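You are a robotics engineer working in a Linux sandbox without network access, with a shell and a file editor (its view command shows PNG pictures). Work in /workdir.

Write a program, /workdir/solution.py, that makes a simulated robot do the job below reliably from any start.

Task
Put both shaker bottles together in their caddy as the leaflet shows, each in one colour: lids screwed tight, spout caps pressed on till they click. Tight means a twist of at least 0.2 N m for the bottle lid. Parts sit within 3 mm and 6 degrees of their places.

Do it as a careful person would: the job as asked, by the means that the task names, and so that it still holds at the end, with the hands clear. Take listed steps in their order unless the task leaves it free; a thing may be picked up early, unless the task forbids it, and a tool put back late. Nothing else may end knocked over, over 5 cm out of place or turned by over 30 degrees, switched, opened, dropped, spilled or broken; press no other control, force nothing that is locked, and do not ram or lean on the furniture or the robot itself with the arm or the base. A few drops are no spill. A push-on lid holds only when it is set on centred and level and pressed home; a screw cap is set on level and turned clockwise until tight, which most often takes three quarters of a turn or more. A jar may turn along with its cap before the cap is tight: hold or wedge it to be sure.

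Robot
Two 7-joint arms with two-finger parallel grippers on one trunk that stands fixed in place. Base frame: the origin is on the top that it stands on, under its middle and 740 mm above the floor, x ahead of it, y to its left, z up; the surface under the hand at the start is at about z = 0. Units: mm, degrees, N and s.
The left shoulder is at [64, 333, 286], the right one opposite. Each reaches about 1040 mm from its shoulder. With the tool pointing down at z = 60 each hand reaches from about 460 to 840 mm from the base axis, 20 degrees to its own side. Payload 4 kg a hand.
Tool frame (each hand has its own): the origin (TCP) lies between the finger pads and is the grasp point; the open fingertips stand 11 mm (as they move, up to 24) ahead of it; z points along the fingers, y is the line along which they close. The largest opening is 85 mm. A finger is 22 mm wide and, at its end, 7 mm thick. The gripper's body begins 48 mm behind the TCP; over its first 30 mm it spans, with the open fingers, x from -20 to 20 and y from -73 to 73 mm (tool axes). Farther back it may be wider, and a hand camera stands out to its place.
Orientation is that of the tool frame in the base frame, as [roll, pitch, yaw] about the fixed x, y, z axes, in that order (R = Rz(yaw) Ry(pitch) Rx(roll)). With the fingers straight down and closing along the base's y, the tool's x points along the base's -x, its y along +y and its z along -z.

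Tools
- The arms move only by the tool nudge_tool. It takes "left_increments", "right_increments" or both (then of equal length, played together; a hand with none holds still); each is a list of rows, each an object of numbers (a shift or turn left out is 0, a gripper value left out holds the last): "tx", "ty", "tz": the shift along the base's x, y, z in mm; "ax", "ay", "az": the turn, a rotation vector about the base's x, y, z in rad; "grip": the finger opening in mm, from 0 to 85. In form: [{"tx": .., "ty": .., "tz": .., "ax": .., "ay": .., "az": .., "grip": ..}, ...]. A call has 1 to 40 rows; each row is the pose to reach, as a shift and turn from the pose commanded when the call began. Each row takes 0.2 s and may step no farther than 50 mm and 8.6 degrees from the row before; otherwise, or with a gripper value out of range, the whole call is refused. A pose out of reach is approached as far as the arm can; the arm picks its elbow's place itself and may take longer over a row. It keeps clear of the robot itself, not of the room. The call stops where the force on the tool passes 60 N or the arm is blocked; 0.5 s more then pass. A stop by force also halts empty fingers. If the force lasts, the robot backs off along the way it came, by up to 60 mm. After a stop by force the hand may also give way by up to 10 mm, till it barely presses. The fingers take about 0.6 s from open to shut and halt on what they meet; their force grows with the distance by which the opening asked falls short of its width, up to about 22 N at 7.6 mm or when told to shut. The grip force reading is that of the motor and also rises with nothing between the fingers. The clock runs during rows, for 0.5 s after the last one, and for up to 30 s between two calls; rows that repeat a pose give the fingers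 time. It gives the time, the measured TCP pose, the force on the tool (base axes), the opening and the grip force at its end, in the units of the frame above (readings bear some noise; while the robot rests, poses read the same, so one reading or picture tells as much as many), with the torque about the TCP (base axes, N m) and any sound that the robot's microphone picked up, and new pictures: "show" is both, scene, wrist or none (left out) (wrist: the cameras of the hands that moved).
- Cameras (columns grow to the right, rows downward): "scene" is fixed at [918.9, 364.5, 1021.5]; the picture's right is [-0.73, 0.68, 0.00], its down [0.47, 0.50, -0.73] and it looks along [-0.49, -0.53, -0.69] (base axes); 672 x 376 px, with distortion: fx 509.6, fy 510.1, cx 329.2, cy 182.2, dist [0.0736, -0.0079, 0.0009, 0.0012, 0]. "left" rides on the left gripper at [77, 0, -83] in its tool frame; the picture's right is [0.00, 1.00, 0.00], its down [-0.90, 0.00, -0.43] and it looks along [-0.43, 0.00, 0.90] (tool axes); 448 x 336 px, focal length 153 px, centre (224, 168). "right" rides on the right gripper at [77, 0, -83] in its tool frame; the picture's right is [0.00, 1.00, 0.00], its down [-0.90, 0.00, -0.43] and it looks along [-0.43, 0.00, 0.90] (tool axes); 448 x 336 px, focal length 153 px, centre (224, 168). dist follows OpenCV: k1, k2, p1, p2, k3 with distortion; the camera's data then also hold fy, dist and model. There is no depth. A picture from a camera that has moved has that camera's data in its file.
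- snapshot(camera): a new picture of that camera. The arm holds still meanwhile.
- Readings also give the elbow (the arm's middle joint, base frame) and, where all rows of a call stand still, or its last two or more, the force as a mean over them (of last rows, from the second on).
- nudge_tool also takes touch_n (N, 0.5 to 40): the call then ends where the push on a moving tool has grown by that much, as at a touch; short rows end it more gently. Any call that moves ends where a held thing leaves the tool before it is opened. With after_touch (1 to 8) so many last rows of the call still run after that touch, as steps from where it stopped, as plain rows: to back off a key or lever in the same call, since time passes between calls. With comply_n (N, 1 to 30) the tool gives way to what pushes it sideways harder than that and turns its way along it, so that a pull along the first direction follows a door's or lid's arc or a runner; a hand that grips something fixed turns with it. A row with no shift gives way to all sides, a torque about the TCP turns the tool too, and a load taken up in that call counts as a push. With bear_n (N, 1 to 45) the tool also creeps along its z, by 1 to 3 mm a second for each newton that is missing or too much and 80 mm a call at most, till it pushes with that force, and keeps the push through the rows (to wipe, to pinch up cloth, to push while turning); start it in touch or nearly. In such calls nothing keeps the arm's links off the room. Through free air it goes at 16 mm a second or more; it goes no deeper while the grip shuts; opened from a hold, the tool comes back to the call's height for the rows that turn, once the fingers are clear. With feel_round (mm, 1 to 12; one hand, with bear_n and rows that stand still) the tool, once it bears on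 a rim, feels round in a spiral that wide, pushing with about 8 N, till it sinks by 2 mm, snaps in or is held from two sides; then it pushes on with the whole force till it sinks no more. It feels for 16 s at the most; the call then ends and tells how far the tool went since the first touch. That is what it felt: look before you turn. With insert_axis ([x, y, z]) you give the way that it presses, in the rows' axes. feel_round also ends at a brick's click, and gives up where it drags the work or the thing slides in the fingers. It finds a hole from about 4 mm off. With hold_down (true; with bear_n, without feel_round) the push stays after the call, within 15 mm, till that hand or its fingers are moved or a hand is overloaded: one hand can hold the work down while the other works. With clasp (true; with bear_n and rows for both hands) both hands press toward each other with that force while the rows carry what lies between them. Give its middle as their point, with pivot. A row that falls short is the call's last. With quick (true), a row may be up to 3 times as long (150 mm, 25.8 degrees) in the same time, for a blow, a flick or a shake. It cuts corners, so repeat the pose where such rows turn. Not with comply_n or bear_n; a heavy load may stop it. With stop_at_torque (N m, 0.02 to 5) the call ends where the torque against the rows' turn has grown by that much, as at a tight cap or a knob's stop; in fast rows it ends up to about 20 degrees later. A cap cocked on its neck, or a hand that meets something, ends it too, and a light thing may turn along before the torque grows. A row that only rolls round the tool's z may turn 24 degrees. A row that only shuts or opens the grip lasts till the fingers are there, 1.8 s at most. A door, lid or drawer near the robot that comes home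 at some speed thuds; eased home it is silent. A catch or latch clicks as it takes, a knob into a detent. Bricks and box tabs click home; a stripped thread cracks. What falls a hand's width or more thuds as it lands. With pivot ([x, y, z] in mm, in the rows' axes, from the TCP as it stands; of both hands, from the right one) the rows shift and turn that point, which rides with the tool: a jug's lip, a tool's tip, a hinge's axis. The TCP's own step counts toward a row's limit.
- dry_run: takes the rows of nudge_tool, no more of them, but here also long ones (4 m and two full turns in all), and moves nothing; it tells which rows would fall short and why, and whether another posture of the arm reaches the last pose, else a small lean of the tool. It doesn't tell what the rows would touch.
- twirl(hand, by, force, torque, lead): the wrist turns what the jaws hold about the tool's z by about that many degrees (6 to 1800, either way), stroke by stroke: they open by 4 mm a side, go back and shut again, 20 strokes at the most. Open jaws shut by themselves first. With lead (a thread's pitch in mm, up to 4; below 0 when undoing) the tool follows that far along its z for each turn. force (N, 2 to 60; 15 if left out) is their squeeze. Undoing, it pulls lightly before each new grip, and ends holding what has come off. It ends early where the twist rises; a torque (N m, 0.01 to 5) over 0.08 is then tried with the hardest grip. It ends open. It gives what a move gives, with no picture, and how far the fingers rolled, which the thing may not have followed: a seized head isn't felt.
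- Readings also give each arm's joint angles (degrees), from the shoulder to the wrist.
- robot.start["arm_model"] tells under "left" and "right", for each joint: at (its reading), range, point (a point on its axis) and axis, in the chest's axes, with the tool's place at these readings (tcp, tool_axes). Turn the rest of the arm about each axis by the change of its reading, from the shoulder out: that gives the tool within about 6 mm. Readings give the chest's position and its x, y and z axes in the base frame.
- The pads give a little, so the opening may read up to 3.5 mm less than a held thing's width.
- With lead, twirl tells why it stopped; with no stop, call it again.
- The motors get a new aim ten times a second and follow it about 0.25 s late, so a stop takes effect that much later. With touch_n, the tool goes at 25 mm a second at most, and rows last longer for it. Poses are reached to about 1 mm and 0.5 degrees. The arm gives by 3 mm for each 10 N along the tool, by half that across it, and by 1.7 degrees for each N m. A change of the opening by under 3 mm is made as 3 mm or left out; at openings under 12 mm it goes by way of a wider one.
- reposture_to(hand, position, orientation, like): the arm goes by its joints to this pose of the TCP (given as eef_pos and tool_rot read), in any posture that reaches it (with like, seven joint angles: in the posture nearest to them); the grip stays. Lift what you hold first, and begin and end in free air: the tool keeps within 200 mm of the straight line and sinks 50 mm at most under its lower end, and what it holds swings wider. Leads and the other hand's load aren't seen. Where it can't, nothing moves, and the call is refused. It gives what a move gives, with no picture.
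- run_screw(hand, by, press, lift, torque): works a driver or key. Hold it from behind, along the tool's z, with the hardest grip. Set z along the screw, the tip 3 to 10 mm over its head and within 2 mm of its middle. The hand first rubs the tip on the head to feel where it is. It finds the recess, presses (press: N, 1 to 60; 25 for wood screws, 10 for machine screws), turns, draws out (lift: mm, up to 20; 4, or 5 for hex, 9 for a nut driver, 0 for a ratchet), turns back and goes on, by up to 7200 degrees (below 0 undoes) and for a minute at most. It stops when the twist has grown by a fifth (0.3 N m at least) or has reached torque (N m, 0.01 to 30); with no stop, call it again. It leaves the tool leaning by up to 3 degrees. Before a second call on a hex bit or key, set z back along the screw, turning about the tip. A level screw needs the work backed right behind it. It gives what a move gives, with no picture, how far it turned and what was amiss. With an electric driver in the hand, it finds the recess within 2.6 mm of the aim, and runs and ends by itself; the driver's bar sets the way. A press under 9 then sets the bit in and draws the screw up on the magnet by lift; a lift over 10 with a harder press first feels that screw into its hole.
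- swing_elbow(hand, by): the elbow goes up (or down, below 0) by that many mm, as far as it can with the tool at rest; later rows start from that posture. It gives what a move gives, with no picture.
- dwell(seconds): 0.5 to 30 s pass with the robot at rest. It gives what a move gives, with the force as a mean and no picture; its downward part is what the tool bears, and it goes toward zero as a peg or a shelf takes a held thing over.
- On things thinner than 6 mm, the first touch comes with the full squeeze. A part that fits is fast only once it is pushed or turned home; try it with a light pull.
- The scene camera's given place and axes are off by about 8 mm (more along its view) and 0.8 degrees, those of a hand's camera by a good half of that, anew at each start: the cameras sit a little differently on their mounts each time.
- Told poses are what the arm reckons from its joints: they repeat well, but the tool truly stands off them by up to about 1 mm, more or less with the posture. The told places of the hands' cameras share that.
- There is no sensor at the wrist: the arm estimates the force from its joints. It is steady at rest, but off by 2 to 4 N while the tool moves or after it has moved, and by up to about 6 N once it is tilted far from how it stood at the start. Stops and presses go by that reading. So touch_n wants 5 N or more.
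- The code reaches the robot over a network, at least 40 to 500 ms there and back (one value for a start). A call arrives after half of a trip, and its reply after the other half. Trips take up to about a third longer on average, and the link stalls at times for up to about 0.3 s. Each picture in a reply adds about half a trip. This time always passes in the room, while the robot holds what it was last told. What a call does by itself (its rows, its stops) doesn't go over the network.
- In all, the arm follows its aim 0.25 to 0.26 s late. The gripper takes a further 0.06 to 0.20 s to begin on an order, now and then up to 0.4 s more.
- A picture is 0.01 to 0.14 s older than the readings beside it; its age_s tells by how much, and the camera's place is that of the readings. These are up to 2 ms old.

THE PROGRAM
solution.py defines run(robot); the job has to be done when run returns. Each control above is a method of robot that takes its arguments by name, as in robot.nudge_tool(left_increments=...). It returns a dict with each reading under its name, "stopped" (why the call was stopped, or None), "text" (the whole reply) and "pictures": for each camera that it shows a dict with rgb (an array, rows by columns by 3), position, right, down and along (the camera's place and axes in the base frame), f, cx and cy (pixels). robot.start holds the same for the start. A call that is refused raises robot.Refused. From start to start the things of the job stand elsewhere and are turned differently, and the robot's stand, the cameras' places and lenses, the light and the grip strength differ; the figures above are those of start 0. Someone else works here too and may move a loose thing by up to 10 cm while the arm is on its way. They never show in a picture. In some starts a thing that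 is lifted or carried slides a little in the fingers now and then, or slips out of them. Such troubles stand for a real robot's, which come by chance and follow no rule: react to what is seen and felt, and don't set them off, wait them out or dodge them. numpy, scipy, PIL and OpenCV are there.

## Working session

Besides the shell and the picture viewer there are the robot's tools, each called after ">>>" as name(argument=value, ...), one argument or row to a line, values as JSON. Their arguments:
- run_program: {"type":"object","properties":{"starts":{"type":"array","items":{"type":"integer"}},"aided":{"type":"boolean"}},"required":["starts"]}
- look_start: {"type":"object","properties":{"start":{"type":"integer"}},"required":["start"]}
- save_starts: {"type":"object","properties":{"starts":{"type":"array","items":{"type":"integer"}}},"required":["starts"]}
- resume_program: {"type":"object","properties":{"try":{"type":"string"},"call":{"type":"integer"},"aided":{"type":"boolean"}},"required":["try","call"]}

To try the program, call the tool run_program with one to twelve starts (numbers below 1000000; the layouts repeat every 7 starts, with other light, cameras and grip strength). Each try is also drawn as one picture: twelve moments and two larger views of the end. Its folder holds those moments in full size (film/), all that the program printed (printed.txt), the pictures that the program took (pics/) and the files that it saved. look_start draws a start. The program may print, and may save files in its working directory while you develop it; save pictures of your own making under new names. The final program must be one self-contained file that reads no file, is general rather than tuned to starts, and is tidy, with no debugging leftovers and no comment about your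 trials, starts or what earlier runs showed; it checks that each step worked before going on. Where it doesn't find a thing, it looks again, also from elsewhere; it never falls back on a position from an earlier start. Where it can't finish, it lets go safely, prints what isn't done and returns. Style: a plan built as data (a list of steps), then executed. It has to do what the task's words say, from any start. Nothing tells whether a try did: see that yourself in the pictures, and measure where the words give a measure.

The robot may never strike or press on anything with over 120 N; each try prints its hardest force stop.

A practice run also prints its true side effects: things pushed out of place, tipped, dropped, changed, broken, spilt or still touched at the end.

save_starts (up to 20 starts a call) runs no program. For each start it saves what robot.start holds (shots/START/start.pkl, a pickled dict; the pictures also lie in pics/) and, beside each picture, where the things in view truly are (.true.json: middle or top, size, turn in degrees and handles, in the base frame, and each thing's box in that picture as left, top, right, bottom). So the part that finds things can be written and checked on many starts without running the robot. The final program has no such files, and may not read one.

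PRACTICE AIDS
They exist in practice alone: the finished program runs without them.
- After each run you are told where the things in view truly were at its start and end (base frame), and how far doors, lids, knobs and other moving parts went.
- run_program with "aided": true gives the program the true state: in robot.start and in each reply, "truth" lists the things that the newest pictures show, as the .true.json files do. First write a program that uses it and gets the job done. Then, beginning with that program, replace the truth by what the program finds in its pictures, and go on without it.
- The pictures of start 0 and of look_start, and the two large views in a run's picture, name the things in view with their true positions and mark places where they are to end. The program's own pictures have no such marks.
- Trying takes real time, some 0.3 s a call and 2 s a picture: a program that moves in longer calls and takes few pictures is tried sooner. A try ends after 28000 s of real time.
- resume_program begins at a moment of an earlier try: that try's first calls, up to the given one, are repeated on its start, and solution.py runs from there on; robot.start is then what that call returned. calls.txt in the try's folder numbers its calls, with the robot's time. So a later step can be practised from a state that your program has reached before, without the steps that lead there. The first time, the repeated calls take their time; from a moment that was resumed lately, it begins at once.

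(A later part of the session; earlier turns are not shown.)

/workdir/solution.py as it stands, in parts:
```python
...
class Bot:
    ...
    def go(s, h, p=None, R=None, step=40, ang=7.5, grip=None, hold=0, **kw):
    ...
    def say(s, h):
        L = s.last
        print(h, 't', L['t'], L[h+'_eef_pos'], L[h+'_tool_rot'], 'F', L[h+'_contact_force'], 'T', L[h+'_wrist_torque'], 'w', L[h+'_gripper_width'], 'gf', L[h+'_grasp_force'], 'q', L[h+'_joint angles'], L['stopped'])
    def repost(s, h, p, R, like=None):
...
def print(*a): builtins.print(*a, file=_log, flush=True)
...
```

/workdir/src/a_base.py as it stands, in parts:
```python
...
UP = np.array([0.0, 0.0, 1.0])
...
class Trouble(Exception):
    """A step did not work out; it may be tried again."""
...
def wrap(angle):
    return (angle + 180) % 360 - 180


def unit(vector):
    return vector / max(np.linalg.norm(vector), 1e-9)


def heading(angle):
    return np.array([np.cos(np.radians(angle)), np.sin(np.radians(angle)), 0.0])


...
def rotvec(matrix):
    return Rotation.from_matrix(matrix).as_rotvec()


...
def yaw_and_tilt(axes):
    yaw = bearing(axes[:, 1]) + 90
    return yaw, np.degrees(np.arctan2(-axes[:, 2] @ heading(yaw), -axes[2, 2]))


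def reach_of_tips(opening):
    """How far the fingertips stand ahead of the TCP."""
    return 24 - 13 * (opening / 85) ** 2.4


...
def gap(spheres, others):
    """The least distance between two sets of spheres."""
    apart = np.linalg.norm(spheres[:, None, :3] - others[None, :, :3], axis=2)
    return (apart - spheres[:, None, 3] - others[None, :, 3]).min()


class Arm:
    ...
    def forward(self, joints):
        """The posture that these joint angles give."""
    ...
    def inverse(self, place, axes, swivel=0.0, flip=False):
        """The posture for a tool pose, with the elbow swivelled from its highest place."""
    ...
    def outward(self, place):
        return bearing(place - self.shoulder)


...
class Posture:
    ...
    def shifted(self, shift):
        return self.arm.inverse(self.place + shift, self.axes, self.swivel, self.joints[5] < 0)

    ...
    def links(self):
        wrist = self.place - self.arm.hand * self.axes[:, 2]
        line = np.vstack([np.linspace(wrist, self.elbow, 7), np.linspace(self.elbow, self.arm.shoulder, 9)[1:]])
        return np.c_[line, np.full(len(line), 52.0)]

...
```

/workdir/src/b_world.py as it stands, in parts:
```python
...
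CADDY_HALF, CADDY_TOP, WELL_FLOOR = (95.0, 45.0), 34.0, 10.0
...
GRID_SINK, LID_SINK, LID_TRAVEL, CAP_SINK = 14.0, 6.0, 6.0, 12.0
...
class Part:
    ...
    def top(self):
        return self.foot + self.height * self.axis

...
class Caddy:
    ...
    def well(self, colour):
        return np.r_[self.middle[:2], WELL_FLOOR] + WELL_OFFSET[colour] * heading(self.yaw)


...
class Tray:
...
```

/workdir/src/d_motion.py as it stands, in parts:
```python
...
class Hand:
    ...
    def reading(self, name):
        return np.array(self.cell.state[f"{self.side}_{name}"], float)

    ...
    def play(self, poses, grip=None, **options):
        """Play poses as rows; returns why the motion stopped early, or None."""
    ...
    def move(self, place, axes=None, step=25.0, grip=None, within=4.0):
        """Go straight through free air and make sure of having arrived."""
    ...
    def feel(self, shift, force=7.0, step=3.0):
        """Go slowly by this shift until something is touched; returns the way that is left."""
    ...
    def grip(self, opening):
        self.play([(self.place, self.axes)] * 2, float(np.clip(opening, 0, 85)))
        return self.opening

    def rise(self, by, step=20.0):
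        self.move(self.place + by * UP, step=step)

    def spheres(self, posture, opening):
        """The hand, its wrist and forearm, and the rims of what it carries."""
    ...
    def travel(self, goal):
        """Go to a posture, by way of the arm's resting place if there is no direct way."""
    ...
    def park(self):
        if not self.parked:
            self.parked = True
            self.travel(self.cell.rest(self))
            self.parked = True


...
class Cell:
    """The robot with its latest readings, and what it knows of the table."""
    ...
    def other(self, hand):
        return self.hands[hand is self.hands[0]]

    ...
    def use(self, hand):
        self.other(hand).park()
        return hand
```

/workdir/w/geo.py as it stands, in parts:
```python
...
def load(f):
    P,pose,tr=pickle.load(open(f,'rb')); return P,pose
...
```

```bash
cd /workdir; cat > src/e_skills.py <<'EOF'


# ---------------------------------------------------------------- picking and placing

TILTS = (0, 8, -8, 15, -15, 22, -22, 30)
YAWS = range(-180, 180, 15)
ENTRY_DEPTH = {"bottle": CADDY_TOP - WELL_FLOOR, "ball": 3.0, "grid": GRID_SINK, "lid": LID_SINK, "cap": CAP_SINK}
VIEW_HEIGHT = 65.0


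def support(world, part):
    """The thing that the part goes into or onto."""
    if part.kind == "bottle":
        return world.caddy
    return world.parts["lid" if part.kind == "cap" else "bottle", part.colour]


def seat(world, part):
    """Where the part's foot belongs when the hand lets it go."""
    if part.kind == "bottle":
        return world.caddy.well(part.colour)
    return support(world, part).top - ENTRY_DEPTH[part.kind] * UP


def grasp_place(part, foot, axes):
    """Where the TCP goes to hold an upright part with its foot here."""
    above, inset = {"bottle": (part.height - 44, 20), "ball": (6, 6), "grid": (12, 6)}.get(part.kind, (2.5, 6))
    ahead = axes[:, 2]
    tips = foot + (above + 11 * np.linalg.norm(ahead[:2])) * UP + inset * ahead * [1, 1, 0]
    return tips - reach_of_tips(part.width) * ahead


def stances(hand, place_for, tilt, openings, rise, room):
    """The usable ways to stand at a spot with this tilt: (cost, roll, posture, opening)."""
    found = []
    for yaw in YAWS:
        axes = attitude(yaw, tilt)
        low = hand.arm.inverse(place_for(axes), axes)
        slack = min(low.slack(), low.shifted(rise * UP).slack())
        if slack < 4:
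            continue
        roll = wrap(yaw - hand.arm.outward(low.place))
        for opening in openings:
            distance = min(room(low.shifted(lift * UP).hand(opening)) for lift in (0, 20, rise))
            if distance > 1.5:
                cost = abs(roll) / 15 + max(18 - slack, 0) + 2 * max(8 - distance, 0) + (openings[0] - opening) / 2
                found.append((cost, roll, low, opening))
    return found


def choose_grasp(cell, part, goal):
    """The hand, its postures at the part and at the goal, and the opening to come with."""
    world, best = cell.world, (np.inf,)
    bare = replace_floor(world.room([part]))
    beside = world.room([part, world.parts["bottle", part.colour], world.parts["lid", part.colour],
                         world.parts["grid", part.colour]])
    openings = (min(part.width + 22, 85), part.width + 10)
    for hand, tilt in product(cell.hands, TILTS):
        if abs(tilt) >= best[0]:
            continue
        puts = stances(hand, lambda axes: grasp_place(part, goal, axes), tilt, (part.width + 10,),
                       ENTRY_DEPTH[part.kind] + VIEW_HEIGHT, beside)
        picks = puts and stances(hand, lambda axes: grasp_place(part, part.foot, axes), tilt, openings, 100, bare)
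        for pick, put in product(picks, puts):
            cost = abs(tilt) + pick[0] + put[0] + abs(pick[1] - put[1]) / 8
            if cost < best[0]:
                best = cost, hand, pick[2], put[2], pick[3]
    if len(best) == 1:
        raise Trouble(f"no way to take the {part}")
    return best[1:]


def replace_floor(room):
    """Fingertips work close to the floor: count the room under them a little higher."""
    return lambda spheres: room(spheres + np.outer(spheres[:, 3] < 5, [0, 0, 4, 0]))


def fetch(cell, part, goal):
    """Take the part; returns the hand and the yaw that it is to be set down with."""
    for _ in range(5):
        hand, pick, put, opening = choose_grasp(cell, part, goal)
        cell.use(hand).grip(opening)
        planned = part.foot.copy()
        tips = pick.place[2] - reach_of_tips(opening) - 11 * abs(pick.axes[2, 0])
        clear = part.top[2] + 8 - tips
        hand.travel(pick.shifted((clear + 55) * UP))
        cell.eyes.look(hand, part)
        if np.linalg.norm(part.foot - planned) > 8:
            continue
        aim = part.foot.copy()
        hand.move(grasp_place(part, aim, pick.axes) + clear * UP, pick.axes, step=12)
        cell.eyes.look(hand, part)
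        if np.linalg.norm(part.foot - aim) > 4:
            continue
        place = grasp_place(part, part.foot, pick.axes)
        hand.move(place + clear * UP, pick.axes, within=0.8)
        short = hand.feel(place - hand.place, force=6)
        if short > 2 or abs(hand.grip(0) - part.width + 1) > 3.5:
            hand.grip(opening)
            hand.rise(clear + 20)
            raise Trouble(f"the fingers did not get hold of the {part}")
        offset = hand.axes.T @ (part.foot - hand.place)
        hand.load = part, offset * [1, 0, 1], unit(hand.axes.T @ part.axis * [1, 0, 1])
        return hand, yaw_and_tilt(put.axes)[0]
    raise Trouble(f"the {part} does not stay where it was seen")


def holding_pose(hand, foot, yaw):
    """The tool pose that puts the held part upright with its foot here."""
    _, offset, axis = hand.load
    axes = attitude(yaw, np.degrees(np.arctan2(-axis[0], -axis[2])))
    return foot - axes @ offset, axes


def lower(cell, hand, part, yaw):
    """Lower the held part onto its seat, trying round about if it lands on the rim."""
    depth = ENTRY_DEPTH[part.kind]
    tries = [np.zeros(3)] + [size * heading(angle + 30 * size) for size in (1.3, 2.6) for angle in range(0, 360, 60)]
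    for offset in tries:
        place, axes = holding_pose(hand, seat(cell.world, part) + offset, yaw)
        hand.move(place + (depth + 5) * UP, axes, step=15, within=0.6)
        if part.kind == "ball":
            hand.feel(place - hand.place)
            return
        short = hand.feel(place - 4 * UP - hand.place) - 4
        note("lower", part, offset, "short", round(short, 1))
        if short < {"bottle": 8, "grid": 5, "lid": 3.5, "cap": 9.5}[part.kind]:
            return
        hand.rise(5)
    raise Trouble(f"the {part} does not go into its place")


def install(cell, part):
    """Fetch a part and set it into its place."""
    world = cell.world
    hand, yaw = fetch(cell, part, seat(world, part))
    view = seat(world, part) + (ENTRY_DEPTH[part.kind] + VIEW_HEIGHT) * UP
    hand.travel(hand.arm.inverse(*holding_pose(hand, view, yaw)))
    cell.eyes.look(hand, support(world, part))
    lower(cell, hand, part, yaw)
    hand.grip(part.width + (6 if part.kind in ("ball", "grid") else 12))
    hand.load = None
    part.foot, part.axis, part.fitted = seat(world, part), UP.copy(), True
    if part.kind == "ball":
        part.foot[2] = WELL_FLOOR + 5
    hand.rise(45 + (part.kind == "bottle") * 40)
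    hand.grip(70)
    cell.eyes.look(hand, part)


# ---------------------------------------------------------------- screwing and pressing

def choose_screwing(cell, bottle, lid):
    """Postures for a hand that holds the bottle from the side and one that turns the lid."""
    world, best = cell.world, (-np.inf,)
    room = world.room([part for part in world.parts.values() if part.colour == bottle.colour and part.fitted])
    low = bottle.top - (LID_SINK + LID_TRAVEL) * UP
    for half, holder in product((30, 20), cell.hands):
        turner, holds, turns = cell.other(holder), [], []
        for yaw, tilt in product(YAWS, (0, -8, 10, -15, 20, -22)):
            sweep = [turner.arm.inverse(grasp_place(lid, low, axes), axes)
                     for axes in (attitude(yaw + half * end, tilt) for end in (1, 0, -1))]
            slack = min(posture.slack() for posture in sweep + [sweep[0].shifted(70 * UP)])
            if slack > 3 and np.ptp([posture.joints[6] for posture in sweep]) < 150:
                distance = min(room(posture.hand(lid.width + 12)) for posture in sweep)
                if distance > 4:
                    body = np.vstack([posture.body(lid.width + 12) for posture in sweep])
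                    turns.append((distance, slack, body, yaw, tilt))
        for yaw, tilt, drop in product(range(-180, 180, 10), (-85, -78, 66), (46, 36)) if turns else ():
            axes, ways = attitude(yaw, tilt), []
            for swivel in range(-60, 61, 30):
                posture = holder.arm.inverse(bottle.top - drop * UP, axes, swivel)
                slack = min(item.slack() for item in (posture, standing_off(posture),
                                                      standing_off(posture).shifted(100 * UP)))
                if slack > 5:
                    distance = min(room(np.vstack([item.hand(bottle.width + 20), item.links()[:9]]))
                                   for item in (posture, standing_off(posture)))
                    ways.append((min(distance, 15) + min(slack, 20) / 4 - abs(swivel) / 30, distance, slack, posture))
            if ways and max(ways, key=lambda way: way[0])[1] > 4:
                holds.append(max(ways, key=lambda way: way[0])[1:])
        for distance, slack, posture in holds:
            body = posture.body(bottle.width)
            for other_distance, other_slack, other_body, yaw, tilt in turns:
                bonus = min(slack, other_slack, 20) / 3 - abs(tilt) / 5 + half / 3 - abs(posture.swivel) / 30
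                if min(distance, other_distance, 20) + bonus > best[0]:
                    least = min(distance, other_distance, gap(body, other_body), 20)
                    if least > 4 and least + bonus > best[0]:
                        best = least + bonus, holder, posture, yaw, tilt, half
    if len(best) == 1:
        raise Trouble(f"no room for two hands at the {bottle}")
    return best[1:]


def standing_off(posture):
    """The posture drawn back from a side hold."""
    return posture.shifted(-70 * posture.axes[:, 2] + 25 * UP)


def screw(cell, lid):
    """Hold the bottle with one hand and turn the lid with the other until it is tight."""
    bottle = cell.world.parts["bottle", lid.colour]
    holder, hold, yaw, tilt, half = choose_screwing(cell, bottle, lid)
    note("screw", holder.side, yaw_and_tilt(hold.axes), hold.swivel, hold.place, "turner", yaw, tilt, half)
    turner, planned, opening = cell.other(holder), bottle.foot.copy(), lid.width + 12
    cell.use(holder).grip(bottle.width + 20)
    holder.travel(standing_off(hold))
    cell.eyes.look(holder, lid)
    holder.move(hold.place + (bottle.foot - planned) - 40 * hold.axes[:, 2], hold.axes, step=12, within=0.8)
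    if holder.feel(40 * hold.axes[:, 2], force=8, step=5) > 3 or abs(holder.grip(0) - bottle.width + 1) > 4:
        raise Trouble(f"the {bottle} is not held")
    first, last = attitude(yaw + half, tilt), attitude(yaw - half, tilt)
    turner.grip(opening)
    turner.travel(turner.arm.inverse(grasp_place(lid, lid.foot, first) + 70 * UP, first))
    cell.eyes.look(turner, lid)
    turner.move(grasp_place(lid, lid.foot, first) + 25 * UP, first, step=12, within=0.7)
    if turner.feel(-25 * UP) > 2:
        raise Trouble(f"the fingers do not get round the {lid}")
    turned, stops = 0.0, 0
    while turned < 800 and stops < 2:
        foot = np.r_[lid.foot[:2], bottle.top[2] - LID_SINK - min(turned / 90, LID_TRAVEL)]
        sweep = [(grasp_place(lid, foot, axes), axes)
                 for axes in (attitude(angle, tilt) for angle in np.arange(yaw + half, yaw - half - 1, -5))]
        turner.move(*sweep[0], within=0.8)
        turner.grip(0)
        before = turner.reading("wrist_torque")[2]
        stopped = turner.play(sweep[1:], stop_at_torque=0.35)
        done = wrap(yaw + half - yaw_and_tilt(turner.axes)[0])
        turned += done
        stops = stops + 1 if stopped else 0
        note("stroke", round(done), round(turned), before, turner.reading("wrist_torque"), turner.reading("contact_force"), stopped and stopped[:70])
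        turner.grip(opening)
        if stops < 2:
            turner.play(sweep[:max(int(done / 5), 1)][::-1])
    lid.foot = foot
    turner.rise(70)
    cell.eyes.look(turner, lid)
    holder.grip(bottle.width + 20)
    holder.move(holder.place - 40 * hold.axes[:, 2], step=12)
    holder.move(standing_off(hold).place, step=12)
    cell.eyes.look(holder, lid)
    turner.park()


def press(cell, cap):
    """Press the cap home with the closed fingertips."""
    room, best = cell.world.room([cap]), (np.inf,)

    def place_for(axes):
        edge = 9 * axes[:, 0] * -np.sign(round(axes[2, 0], 2))
        return cap.top - reach_of_tips(0) * axes[:, 2] - edge

    for hand, tilt in product(cell.hands, TILTS):
        for cost, _, posture, _ in stances(hand, place_for, tilt, (0,), 50, room):
            cost += abs(tilt) + (np.linalg.norm(hand.place - posture.place) > 120) * 8
            best = min(best, (cost, hand, posture), key=lambda item: item[0])
    _, hand, posture = best
    cell.use(hand).travel(posture.shifted(50 * UP))
    hand.grip(0)
    cell.eyes.look(hand, cap)
    hand.move(place_for(posture.axes) + 8 * UP, posture.axes, step=10, within=0.7)
    hand.feel(-20 * UP)
    for force in (15, 25, 35, 45):
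        cell.heard = ""
        hand.play([(hand.place, hand.axes)] * 8, bear_n=force)
        note("press", force, hand.place, hand.reading("contact_force"), cell.heard)
    hand.rise(50)
    hand.grip(70)
    cell.eyes.look(hand, cap)


# ---------------------------------------------------------------- the job

PLAN = [(skill, kind, colour)
        for skill, kind in ((install, "bottle"), (install, "ball"), (install, "grid"), (install, "lid"),
                            (screw, "lid"), (install, "cap"), (press, "cap"))
        for colour in ("yellow", "teal")]


def run(robot):
    cell = Cell(robot)
    try:
        cell.eyes.survey()
        for skill, kind, colour in PLAN:
            note("STEP", skill.__name__, kind, colour)
            skill(cell, cell.world.parts[kind, colour])
        for hand in cell.hands:
            hand.park()
    except Trouble as trouble:
        note("FAILED", trouble); print("FAILED", skill.__name__, kind, colour, trouble)
        cell.eyes.shot("scene")
    finally:
        dump()
EOF
cat > src/c_stub.py <<'EOF'


class Eyes:
    def __init__(self, cell):
        self.cell = cell
    def shot(self, side, tag=''):
        r = self.cell.robot.snapshot(camera=side)
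        record(self.cell, side, r, tag)
        return r
    def absorb(self, r, side, only=None):
        w = self.cell.world; P = r['pictures'][side]
        balls = []
        for t in r['truth']:
            n = t['name']
            if 'size' not in t: continue
            c = np.array(t['centre'], float)
            if n == 'bottle caddy': w.caddy = Caddy(c*[1,1,0], t['yaw']); continue
            if 'tray' in n:
                if not any(np.linalg.norm(x.middle-c) < 60 for x in w.trays): w.trays.append(Tray(c*[1,1,0], np.array(t['size'][:2])/2, t['yaw']))
                continue
            kind = {'shaker bottle': 'bottle', 'mixing ball': 'ball', 'strainer grid': 'grid', 'bottle lid': 'lid', 'spout cap': 'cap'}.get(n)
            if not kind: continue
            if kind in ('ball', 'cap'):
                ps = [w.parts[kind, k] for k in ('yellow', 'teal')]
                known = [p for p in ps if p.foot is not None and np.linalg.norm(p.middle-c) < 55]
                if known: p = min(known, key=lambda p: np.linalg.norm(p.middle-c))
                elif all(p.foot is not None for p in ps): continue
                elif kind == 'ball': p = ps[ps[0].foot is not None]
                else:
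                    l, tp, rr, b = t['box']; px = P['rgb'][(tp+b)//2, (l+rr)//2].astype(int)
                    if abs(px[0]-px[2]) < 50: continue
                    p = ps[int(px[0] < px[2])]
            else:
                p = w.parts[kind, 'teal' if t['size'][0] in (58, 46, 60) else 'yellow']
            if any(h.load and h.load[0] is p for h in self.cell.hands): continue
            if t['tilt'] > 15 and kind != 'ball': note('TIPPED', p, t)
            p.foot = np.r_[c[:2], c[2]-p.height/2 if t['tilt'] > 1 else t['foot_top_z'][0]]
    def look(self, hand, thing):
        r = self.shot(hand.side, str(thing)[:20]); self.absorb(r, hand.side)
        if hand.load:
            p, f, a = hand.load; at = hand.place+hand.axes@(f+a*p.height/2)
            ts = [t for t in r['truth'] if 'size' in t and abs(t['size'][2]-p.height) < 1]
            t = min(ts, key=lambda t: np.linalg.norm(t['centre']-at))
            d = np.array(t['centre'])-at
            note('INHAND', p, (hand.axes.T@d).round(1), 'world', d.round(1), 'tilt', t['tilt'] if p.kind != 'ball' else '')
            if np.linalg.norm(d) > 25: raise Trouble('lost')
            if np.linalg.norm(d) > 1.5: hand.load = p, f+hand.axes.T@d*[1,0,1], a
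        elif getattr(thing, 'fitted', 0): note('SEATED', thing, thing.foot)
    def survey(self):
        cell = self.cell
        for side in ('scene', 'left', 'right'): record(cell, side, dict(cell.robot.start), 'start')
        for hand in cell.hands:
            hand.rise(max(340-hand.place[2], 1))
        left, right = cell.hands
        left.park()
        for yaw in (-65, 0, 65):
            right.travel(right.arm.inverse(np.r_[right.arm.shoulder[:2], 330] + 350*heading(yaw), attitude(yaw)))
            self.absorb(self.shot('right', 'survey'), 'right')
        note({str(p): p.foot for p in cell.world.parts.values()})
        for hand in (left, right):
            cell.use(hand)
            spots = [t.middle for t in cell.world.trays]+[cell.world.caddy.middle]
            room = hand.room()
            for spot in spots:
                out = hand.arm.outward(spot)
                for roll, z in ((-60, 170), (60, 170), (0, 170)):
                    axes = attitude(out+roll)
                    g = hand.arm.inverse(np.r_[spot[:2], z]-25*heading(out+roll), axes)
                    if g.slack() > 3 and room(g, 85) > 15:
                        hand.travel(g); self.absorb(self.shot(hand.side, 'close'), hand.side)
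EOF
cat > src/dev.py <<'EOF'


import pickle, time
np.set_printoptions(precision=1, suppress=True, linewidth=200)
_log = open('log.txt', 'w'); _shots = []; _t0 = time.time()
def note(*a): print('%6.1f' % _cell[0].state['t'] if _cell else '', '#%d' % _n[0], *a, file=_log, flush=True)
_cell = []; _n = [0]
def record(cell, side, r, tag=''):
    _n[0] += tag != 'start'
    hands = {h.side: dict(place=h.place, axes=h.axes, opening=h.opening, joints=h.reading('joint angles'), load=h.load and (h.load[0].kind, h.load[0].colour, h.load[1], h.load[2])) for h in cell.hands}
    P = dict(r['pictures'][side]); P['rgb'] = cv2.imencode('.png', P['rgb'])[1]
    _shots.append(dict(side=side, tag=tag, picture=P, truth=r.get('truth'), hands=hands, t=cell.state['t'], call=_n[0]))
def dump():
    pickle.dump(_shots, open('shots.pkl', 'wb')); note('real time', round(time.time()-_t0), 'cpu', round(time.process_time()))
_call = Cell.call
def _logged(self, name, **k):
    _cell[:] = [self]
    s = _call(self, name, **k); _n[0] += 1
    side = k.get('hand') or ('left' if 'left_increments' in k else 'right'); L = self.state
    opts = {a: b for a, b in k.items() if a in ('touch_n', 'bear_n', 'stop_at_torque', 'feel_round')}
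    extra = [l for l in L['text'].split('\n') if l and not l.startswith(('left', 'right', 'chest', 't:', 'stopped in'))]
    note('   .', name[:3], side[0], len(k.get(side+'_increments', [])), L[side+'_eef_pos'], np.round(yaw_and_tilt(Rotation.from_euler('xyz', L[side+'_tool_rot'], degrees=True).as_matrix())), 'F', L[side+'_contact_force'], 'w', L[side+'_gripper_width'], 'q', np.round(L[side+'_joint angles']).astype(int), opts or '', (s or '')[:110], str(extra)[:200] if extra else '')
    return s
Cell.call = _logged
EOF
cat src/a_base.py src/b_world.py src/c_stub.py src/d_motion.py src/e_skills.py src/dev.py > solution.py; python -c "import ast;ast.parse(open('solution.py').read())"
```

```text
(no output)
```

>>> run_program(
  starts=[21],
  aided=true,
)

```text
start 21: the program crashed; ended at 20 s after 7 calls; force stops 0; side effects: none; picture: runs/017_start21/film.png
truly, at the start (base frame, mm): bottle caddy middle [205.0, -308.0, 17.0], turned 98.0 degrees; shaker bottle middle [180.0, -595.0, 62.0], turned 90.0 degrees; mixing ball middle [290.0, -595.0, 18.0], turned 90.0 degrees; strainer grid middle [240.0, -57.0, 17.0], turned 87.0 degrees; shaker bottle middle [180.0, -685.0, 52.0], turned 90.0 degrees; mixing ball middle [290.0, -685.0, 18.0], turned 90.0 degrees; strainer grid middle [244.0, 33.0, 17.0], turned 87.0 degrees; bottle lid middle [159.0, 37.0, 22.0], turned 87.0 degrees; spout cap middle [319.0, 30.0, 12.0], turned 87.0 degrees; bottle lid middle [155.0, -53.0, 22.0], turned 87.0 degrees; spout cap middle [315.0, -60.0, 12.0], turned 87.0 degrees; bottle tray middle [230.0, -640.0, 8.0], turned 90.0 degrees; bottle lid tray middle [232.0, -12.0, 8.0], turned 87.0 degrees; napkin middle [49.0, -957.0, 18.0], its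 own corners [[84.0, -911.0, 1.0], [134.0, -979.0, 15.0], [20.0, -1058.0, 1.0], [-68.0, -847.0, 1.0]], 32% lying open
truly, at the end (base frame, mm): bottle caddy middle [205.0, -308.0, 17.0], turned 98.0 degrees; shaker bottle middle [180.0, -595.0, 62.0], turned 90.0 degrees; mixing ball middle [290.0, -595.0, 18.0], turned 90.0 degrees; strainer grid middle [240.0, -57.0, 17.0], turned 87.0 degrees; shaker bottle middle [180.0, -685.0, 52.0], turned 90.0 degrees; mixing ball middle [290.0, -685.0, 18.0], turned 90.0 degrees; strainer grid middle [244.0, 33.0, 17.0], turned 87.0 degrees; bottle lid middle [159.0, 37.0, 22.0], turned 87.0 degrees; spout cap middle [319.0, 30.0, 12.0], turned 87.0 degrees; bottle lid middle [155.0, -53.0, 22.0], turned 87.0 degrees; spout cap middle [315.0, -60.0, 12.0], turned 87.0 degrees; bottle tray middle [230.0, -640.0, 8.0], turned 90.0 degrees
Traceback (most recent call last):
  File "solution.py", line 863, in run
    cell.eyes.survey()
    ~~~~~~~~~~~~~~~~^^
  File "solution.py", line 360, in survey
    self.absorb(self.shot('right', 'survey'), 'right')
    ~~~~~~~~~~~^^^^^^^^^^^^^^^^^^^^^^^^^^^^^^^^^^^^^^^
  File "solution.py", line 332, in absorb
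    l, tp, rr, b = t['box']; px = P['rgb'][(tp+b)//2, (l+rr)//2].astype(int)
                   ~^^^^^^^
KeyError: 'box'
```

```bash
cd /workdir; python - <<'EOF'
s=open('src/c_stub.py').read()
s=s.replace("l, tp, rr, b = t['box']; px = P['rgb'][(tp+b)//2, (l+rr)//2].astype(int)","""d = c-P['position']; u, v = np.array([d@P['right'], d@P['down']])/(d@P['along'])*P['f']+[224, 168]
                    if not (0 < u < 447 and 0 < v < 335): continue
                    px = P['rgb'][int(v), int(u)].astype(int)""")
open('src/c_stub.py','w').write(s)
EOF
cat > mk.sh <<'EOF'
cd /workdir; cat src/a_base.py src/b_world.py src/${1:-c_stub}.py src/d_motion.py src/e_skills.py src/dev.py > solution.py; python -c "import ast;ast.parse(open('solution.py').read())"
EOF
sh mk.sh
```

```text
(no output)
```

>>> run_program(
  starts=[21],
  aided=true,
)

```text
start 21: the program ran to its end; ended at 349 s after 185 calls; force stops 0; side effects: shaker grid is still touched; picture: runs/018_start21/film.png
truly, at the start (base frame, mm): bottle caddy middle [205.0, -308.0, 17.0], turned 98.0 degrees; shaker bottle middle [180.0, -595.0, 62.0], turned 90.0 degrees; mixing ball middle [290.0, -595.0, 18.0], turned 90.0 degrees; strainer grid middle [240.0, -57.0, 17.0], turned 87.0 degrees; shaker bottle middle [180.0, -685.0, 52.0], turned 90.0 degrees; mixing ball middle [290.0, -685.0, 18.0], turned 90.0 degrees; strainer grid middle [244.0, 33.0, 17.0], turned 87.0 degrees; bottle lid middle [159.0, 37.0, 22.0], turned 87.0 degrees; spout cap middle [319.0, 30.0, 12.0], turned 87.0 degrees; bottle lid middle [155.0, -53.0, 22.0], turned 87.0 degrees; spout cap middle [315.0, -60.0, 12.0], turned 87.0 degrees; bottle tray middle [230.0, -640.0, 8.0], turned 90.0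 degrees; bottle lid tray middle [232.0, -12.0, 8.0], turned 87.0 degrees; napkin middle [49.0, -957.0, 18.0], its own corners [[84.0, -911.0, 1.0], [134.0, -979.0, 15.0], [20.0, -1058.0, 1.0], [-68.0, -847.0, 1.0]], 32% lying open
truly, at the end (base frame, mm): bottle caddy middle [205.0, -308.0, 17.0], turned 98.0 degrees; shaker bottle middle [212.0, -357.0, 68.0], turned 150.0 degrees; mixing ball middle [199.0, -258.0, 29.0], turned 164.0 degrees; strainer grid middle [368.0, 330.0, 314.0], turned 76.0 degrees; shaker bottle middle [198.0, -259.0, 58.0], turned -165.0 degrees; strainer grid middle [198.0, -259.0, 105.0], turned 74.0 degrees; bottle lid middle [159.0, 37.0, 22.0], turned 87.0 degrees; spout cap middle [319.0, 30.0, 12.0], turned 87.0 degrees; bottle lid middle [155.0, -53.0, 22.0], turned 87.0 degrees; spout cap middle [315.0, -60.0, 12.0], turned 87.0 degrees; bottle tray middle [230.0, -640.0, 8.0], turned 90.0 degrees; shaker leaflet middle [-107.0, -367.0, 133.0], turned 89.0 degrees
FAILED install grid teal no clear way for the left arm
```

```bash
cd /workdir; d=$(ls -d runs/* | tail -1); grep -v "    \. " $d/log.txt | cut -c1-200; tail -5 $d/log.txt | cut -c1-250
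```

```text
  32.0 #15 {'yellow bottle': array([ 180., -685.,    4.]), 'teal bottle': array([ 180., -595.,    4.]), 'ball for the yellow bottle': array([ 290., -595.,    4.]), 'ball for the teal bottle': array([ 
 129.8 #59 STEP install bottle yellow
 163.3 #76 INHAND yellow bottle [-0.2 -0.4 -0.7] world [-0.1  0.4  0.7] tilt 0
 170.3 #79 lower yellow bottle [0. 0. 0.] short -0.1
 175.0 #83 SEATED yellow bottle [ 198. -259.   10.]
 175.0 #83 STEP install bottle teal
 199.7 #97 INHAND teal bottle [-0.1 -0.2  0.2] world [-0.1  0.2 -0.1] tilt 1
 206.6 #100 lower teal bottle [0. 0. 0.] short -0.1
 211.1 #104 SEATED teal bottle [ 212. -357.   10.]
 211.1 #104 STEP install ball yellow
 233.7 #118 INHAND ball for the yellow bottle [ 0.3 -0.2 -0.5] world [0.2 0.4 0.4] tilt 
 245.2 #126 SEATED ball for the yellow bottle [ 199. -258.   15.]
 245.2 #126 STEP install ball teal
 269.7 #140 INHAND ball for the teal bottle [ 0.  -0.1  0.1] world [-0.   0.1 -0.1] tilt 
 280.4 #148 SEATED ball for the teal bottle [ 214. -358.   15.]
 280.4 #148 STEP install grid yellow
 309.6 #165 INHAND yellow grid [ 0.   0.3 -0.8] world [-0.2 -0.2  0.8] tilt 0
 315.3 #168 lower yellow grid [0. 0. 0.] short -0.4
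 320.7 #172 SEATED yellow grid [ 198. -259.   92.]
 320.7 #172 STEP install grid teal
 348.8 #184 FAILED no clear way for the left arm
 348.8 #185 real time 391 cpu 5
 339.4 #182    . nud l 2 [235.7, -58.1, 41.9] [ 15. -15.] F [-1.0, 2.6, 0.7] w 10.8 q [  79   39    4  111   25   32 -112]   
 343.0 #183    . nud l 13 [235.6, -58.6, 267.0] [ 15. -15.] F [-0.4, 1.6, 0.7] w 10.8 q [ 76  18  -1  94  17  69 -98]   
 348.8 #184    . nud l 25 [369.8, 329.7, 339.9] [ 0. -0.] F [0.3, 0.3, 1.5] w 10.8 q [ 21   0  21 101   0  80   0]   
 348.8 #184 FAILED no clear way for the left arm
 348.8 #185 real time 391 cpu 5
```

```bash
cd /workdir; cat > w/fake.py <<'EOF'
"""Offline kinematic stand-in: checks planning only."""
import sys, pickle, time, json, glob
src=''.join(open('/workdir/src/%s.py'%n).read() for n in ('a_base','b_world','d_motion','e_skills'))
exec(compile(src,'sol','exec'))
np.set_printoptions(precision=0, suppress=True, linewidth=170)
VERB='-v' in sys.argv
def note(*a):
    if VERB or a[0] in ('FAILED',): print(*a)
def dump(): pass
LAY=[((205,-308,98),(230,-640,90),(232,-12,87)),((206,-323,103),(230,-640,90),(210,-10,90)),((205,-377,-94),(179,-73,-90),(166,-706,-90)),
((222,-382,127),(230,-640,90),(218,-7,103)),((195,-352,99),(224,-629,93),(220,-16,87)),((214,-319,102),(280,-590,90),(283,50,90)),((200,-351,77),(222,-643,91),(245,-15,100))]
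class Fake:
    class Refused(Exception): pass
    def __init__(s, n):
        s.start=pickle.load(open('/workdir/shots/%d/start.pkl'%(n%14),'rb')); s.state=dict(s.start); s.arms={k:Arm(s.start,k) for k in SIDES}; s.n=0; s.worst=99
    def put(s, side, P):
        s.state=dict(s.state); s.state.update({side+'_eef_pos':P.place.tolist(), side+'_tool_rot':Rotation.from_matrix(P.axes).as_euler('xyz',degrees=True).tolist(), side+'_joint angles':P.joints.tolist(),'stopped':None}); s.n+=1
    def reposture_to(s, hand, position, orientation, like):
        R=Rotation.from_euler('xyz',orientation,degrees=True).as_matrix(); f=s.arms[hand].forward(np.array(like))
        s.put(hand, s.arms[hand].inverse(np.array(position),R,f.swivel,like[5]<0)); return s.state
    def nudge_tool(s, left_increments=None, right_increments=None, **k):
        side='left' if left_increments else 'right'; rows=left_increments or right_increments; h=s.cell.hands[side=='right']
        prev=np.zeros(6)
        for r in rows:
            v=np.array([r[a] for a in ('tx','ty','tz','ax','ay','az')])
            assert np.linalg.norm((v-prev)[:3])<50 and np.degrees(np.linalg.norm(rotvec(cv2.Rodrigues(v[3:])[0]@cv2.Rodrigues(prev[3:])[0].T)))<8.6; prev=v
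        P=h.posture; sw=P.swivel
        if abs(yaw_and_tilt(P.axes)[1])<40: sw*=0.8
        stop=None
        if 'stop_at_torque' in k:
            s.strokes=getattr(s,'strokes',0)+1
            if s.strokes%12 in (11,0): stop='torque'; v=v*0
        if 'touch_n' in k and h.load and h.load[0].kind!='ball': v[2]+=4
        P=h.arm.inverse(P.place+v[:3], cv2.Rodrigues(v[3:])[0]@P.axes, sw, P.joints[5]<0); s.put(side,P); s.state['stopped']=stop
        if P.slack()<-3: print('   slack',side,P.joints,P.place)
        if 'grip' in r:
            w=r['grip']
            if w==0:
                c=[p for p in s.cell.world.parts.values() if np.linalg.norm((p.foot-P.place)[:2])<22 and p.kind!='ball' or np.linalg.norm(p.middle-P.place)<22]
                c=[p for p in c if p.top[2]>P.place[2]-24]
                if c: w=(min(c,key=lambda p:abs(p.top[2]-P.place[2]+(0 if p.kind!='bottle' else -40)-(10 if p.kind=='lid' else 0)+(8 if p.kind=='grid' else 0))).width-1)
                if c and abs(yaw_and_tilt(P.axes)[1])>60: w=max(p.width for p in c if p.kind=='bottle')-1
            s.state[side+'_gripper_width']=w
        return s.state
class Eyes:
    def __init__(s, cell): s.cell=cell; cell.robot.cell=cell
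    def look(s,*a,**k): pass
    def shot(s,*a): pass
    def survey(s):
        w=s.cell.world; c,bt,lt=[np.array(a,float)+RNG.normal(size=3)*[JIT,JIT,JIT/2] for a in LAY[N%7]]
        w.caddy=Caddy(np.r_[c[:2],0],c[2]); w.trays=[Tray(np.r_[bt[:2],0],np.array([95,120]),bt[2]),Tray(np.r_[lt[:2],0],np.array([95,135]),lt[2])]
        for t,items in ((bt,[('bottle','teal',45,50),('bottle','yellow',-45,50),('ball','teal',45,-60),('ball','yellow',-45,-60)]),(lt,[('lid','teal',45,75),('lid','yellow',-45,75),('grid','teal',-45,-10),('grid','yellow',45,-10),('cap','teal',45,-85),('cap','yellow',-45,-85)])):
            for k,col,a,b in items: w.parts[k,col].foot=np.r_[t[:2],4]+a*heading(t[2])+b*heading(t[2]+90)
        for h in s.cell.hands: h.rise(max(340-h.place[2],1))
        s.cell.hands[0].park()
_cg=choose_grasp
def choose_grasp(cell,part,goal):
    r=_cg(cell,part,goal); h=r[0]
    print('  %s %s:'%(part.kind[:4],part.colour[0]),h.side[0],'t%d'%round(yaw_and_tilt(r[1].axes)[1]),'roll %d>%d'%tuple(round(wrap(yaw_and_tilt(p.axes)[0]-h.arm.outward(p.place))) for p in r[1:3]),end=';' if not VERB else '\n'); return r
if __name__=='__main__':
    JIT=float(sys.argv[1])
    for N in [int(a) for a in sys.argv[2:] if a!='-v']:
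        RNG=np.random.default_rng(N); t=time.time(); f=Fake(N); print('start',N); run(f); print('\n   calls',f.n,'%.0fs'%(time.time()-t))
EOF
python w/fake.py 0 0 1 2 3 4 5 6
```

```text
start 0
  bott y: r t22 roll -4>3;  bott t: r t22 roll -9>-5;  ball y: r t15 roll -3>3;  ball t: r t22 roll 4>-5;  grid y: l t8 roll -2>2;  grid t: l t-15 roll 81>48;FAILED no clear way for the left arm
FAILED install grid teal no clear way for the left arm

   calls 96 3s
start 1
  bott y: r t22 roll -4>-7;  bott t: r t15 roll 6>0;  ball y: r t22 roll -3>-7;  ball t: r t22 roll 4>0;  grid y: l t8 roll 1>2;  grid t: r t22 roll 0>0;  lid y: l t0 roll 4>2;  lid t: r t22 roll -3>0;FAILED no clear way for the left arm
FAILED screw lid yellow no clear way for the left arm

   calls 162 7s
start 2
  bott y: r t15 roll -1>4;  bott t: l t0 roll -6>2;  ball y: r t15 roll -48>-25;  ball t: l t0 roll 7>2;  grid y: r t15 roll 2>4;  grid t: r t22 roll -1>-1;  lid y: r t15 roll 1>4;  lid t: r t22 roll 7>-1;FAILED no clear way for the left arm
FAILED screw lid teal no clear way for the left arm

   calls 244 11s
start 3
  bott y: r t30 roll -4>5;  bott t: r t8 roll -9>-4;  ball y: r t22 roll -3>5;  ball t: r t15 roll 4>-4;  grid y: l t8 roll 31>124;  grid t: r t15 roll 2>-4;  lid y: l t0 roll 2>4;FAILED no clear way for the left arm
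FAILED install lid yellow no clear way for the left arm

   calls 120 3s
start 4
  bott y: r t30 roll -4>3;  bott t: r t15 roll -9>-4;  ball y: r t22 roll -4>3;  ball t: r t22 roll 3>-3;  grid y: l t0 roll -30>-26;  grid t: r t22 roll 2>-3;FAILED no clear way for the left arm
FAILED install grid teal no clear way for the left arm

   calls 84 2s
start 5
  bott y: r t22 roll 1>7;  bott t: r t15 roll -8>-2;  ball y: r t15 roll 2>7;  ball t: r t22 roll -7>-2;  grid y: l t8 roll 0>2;  grid t: r t22 roll 5>-2;  lid y: l t8 roll 6>2;  lid t: r t15 roll 4>-2;  cap y: l t0 roll 2>2;  cap t: r t22 roll 6>-2;
   calls 386 14s
start 6
  bott y: r t22 roll -2>5;  bott t: r t22 roll -7>-2;  ball y: r t15 roll -2>5;  ball t: r t22 roll 5>-1;  grid y: l t0 roll -2>2;  grid t: r t22 roll -8>-1;  lid y: l t0 roll -1>2;  lid t: r t22 roll 2>-1;FAILED no clear way for the left arm
FAILED screw lid yellow no clear way for the left arm

   calls 160 7s
```

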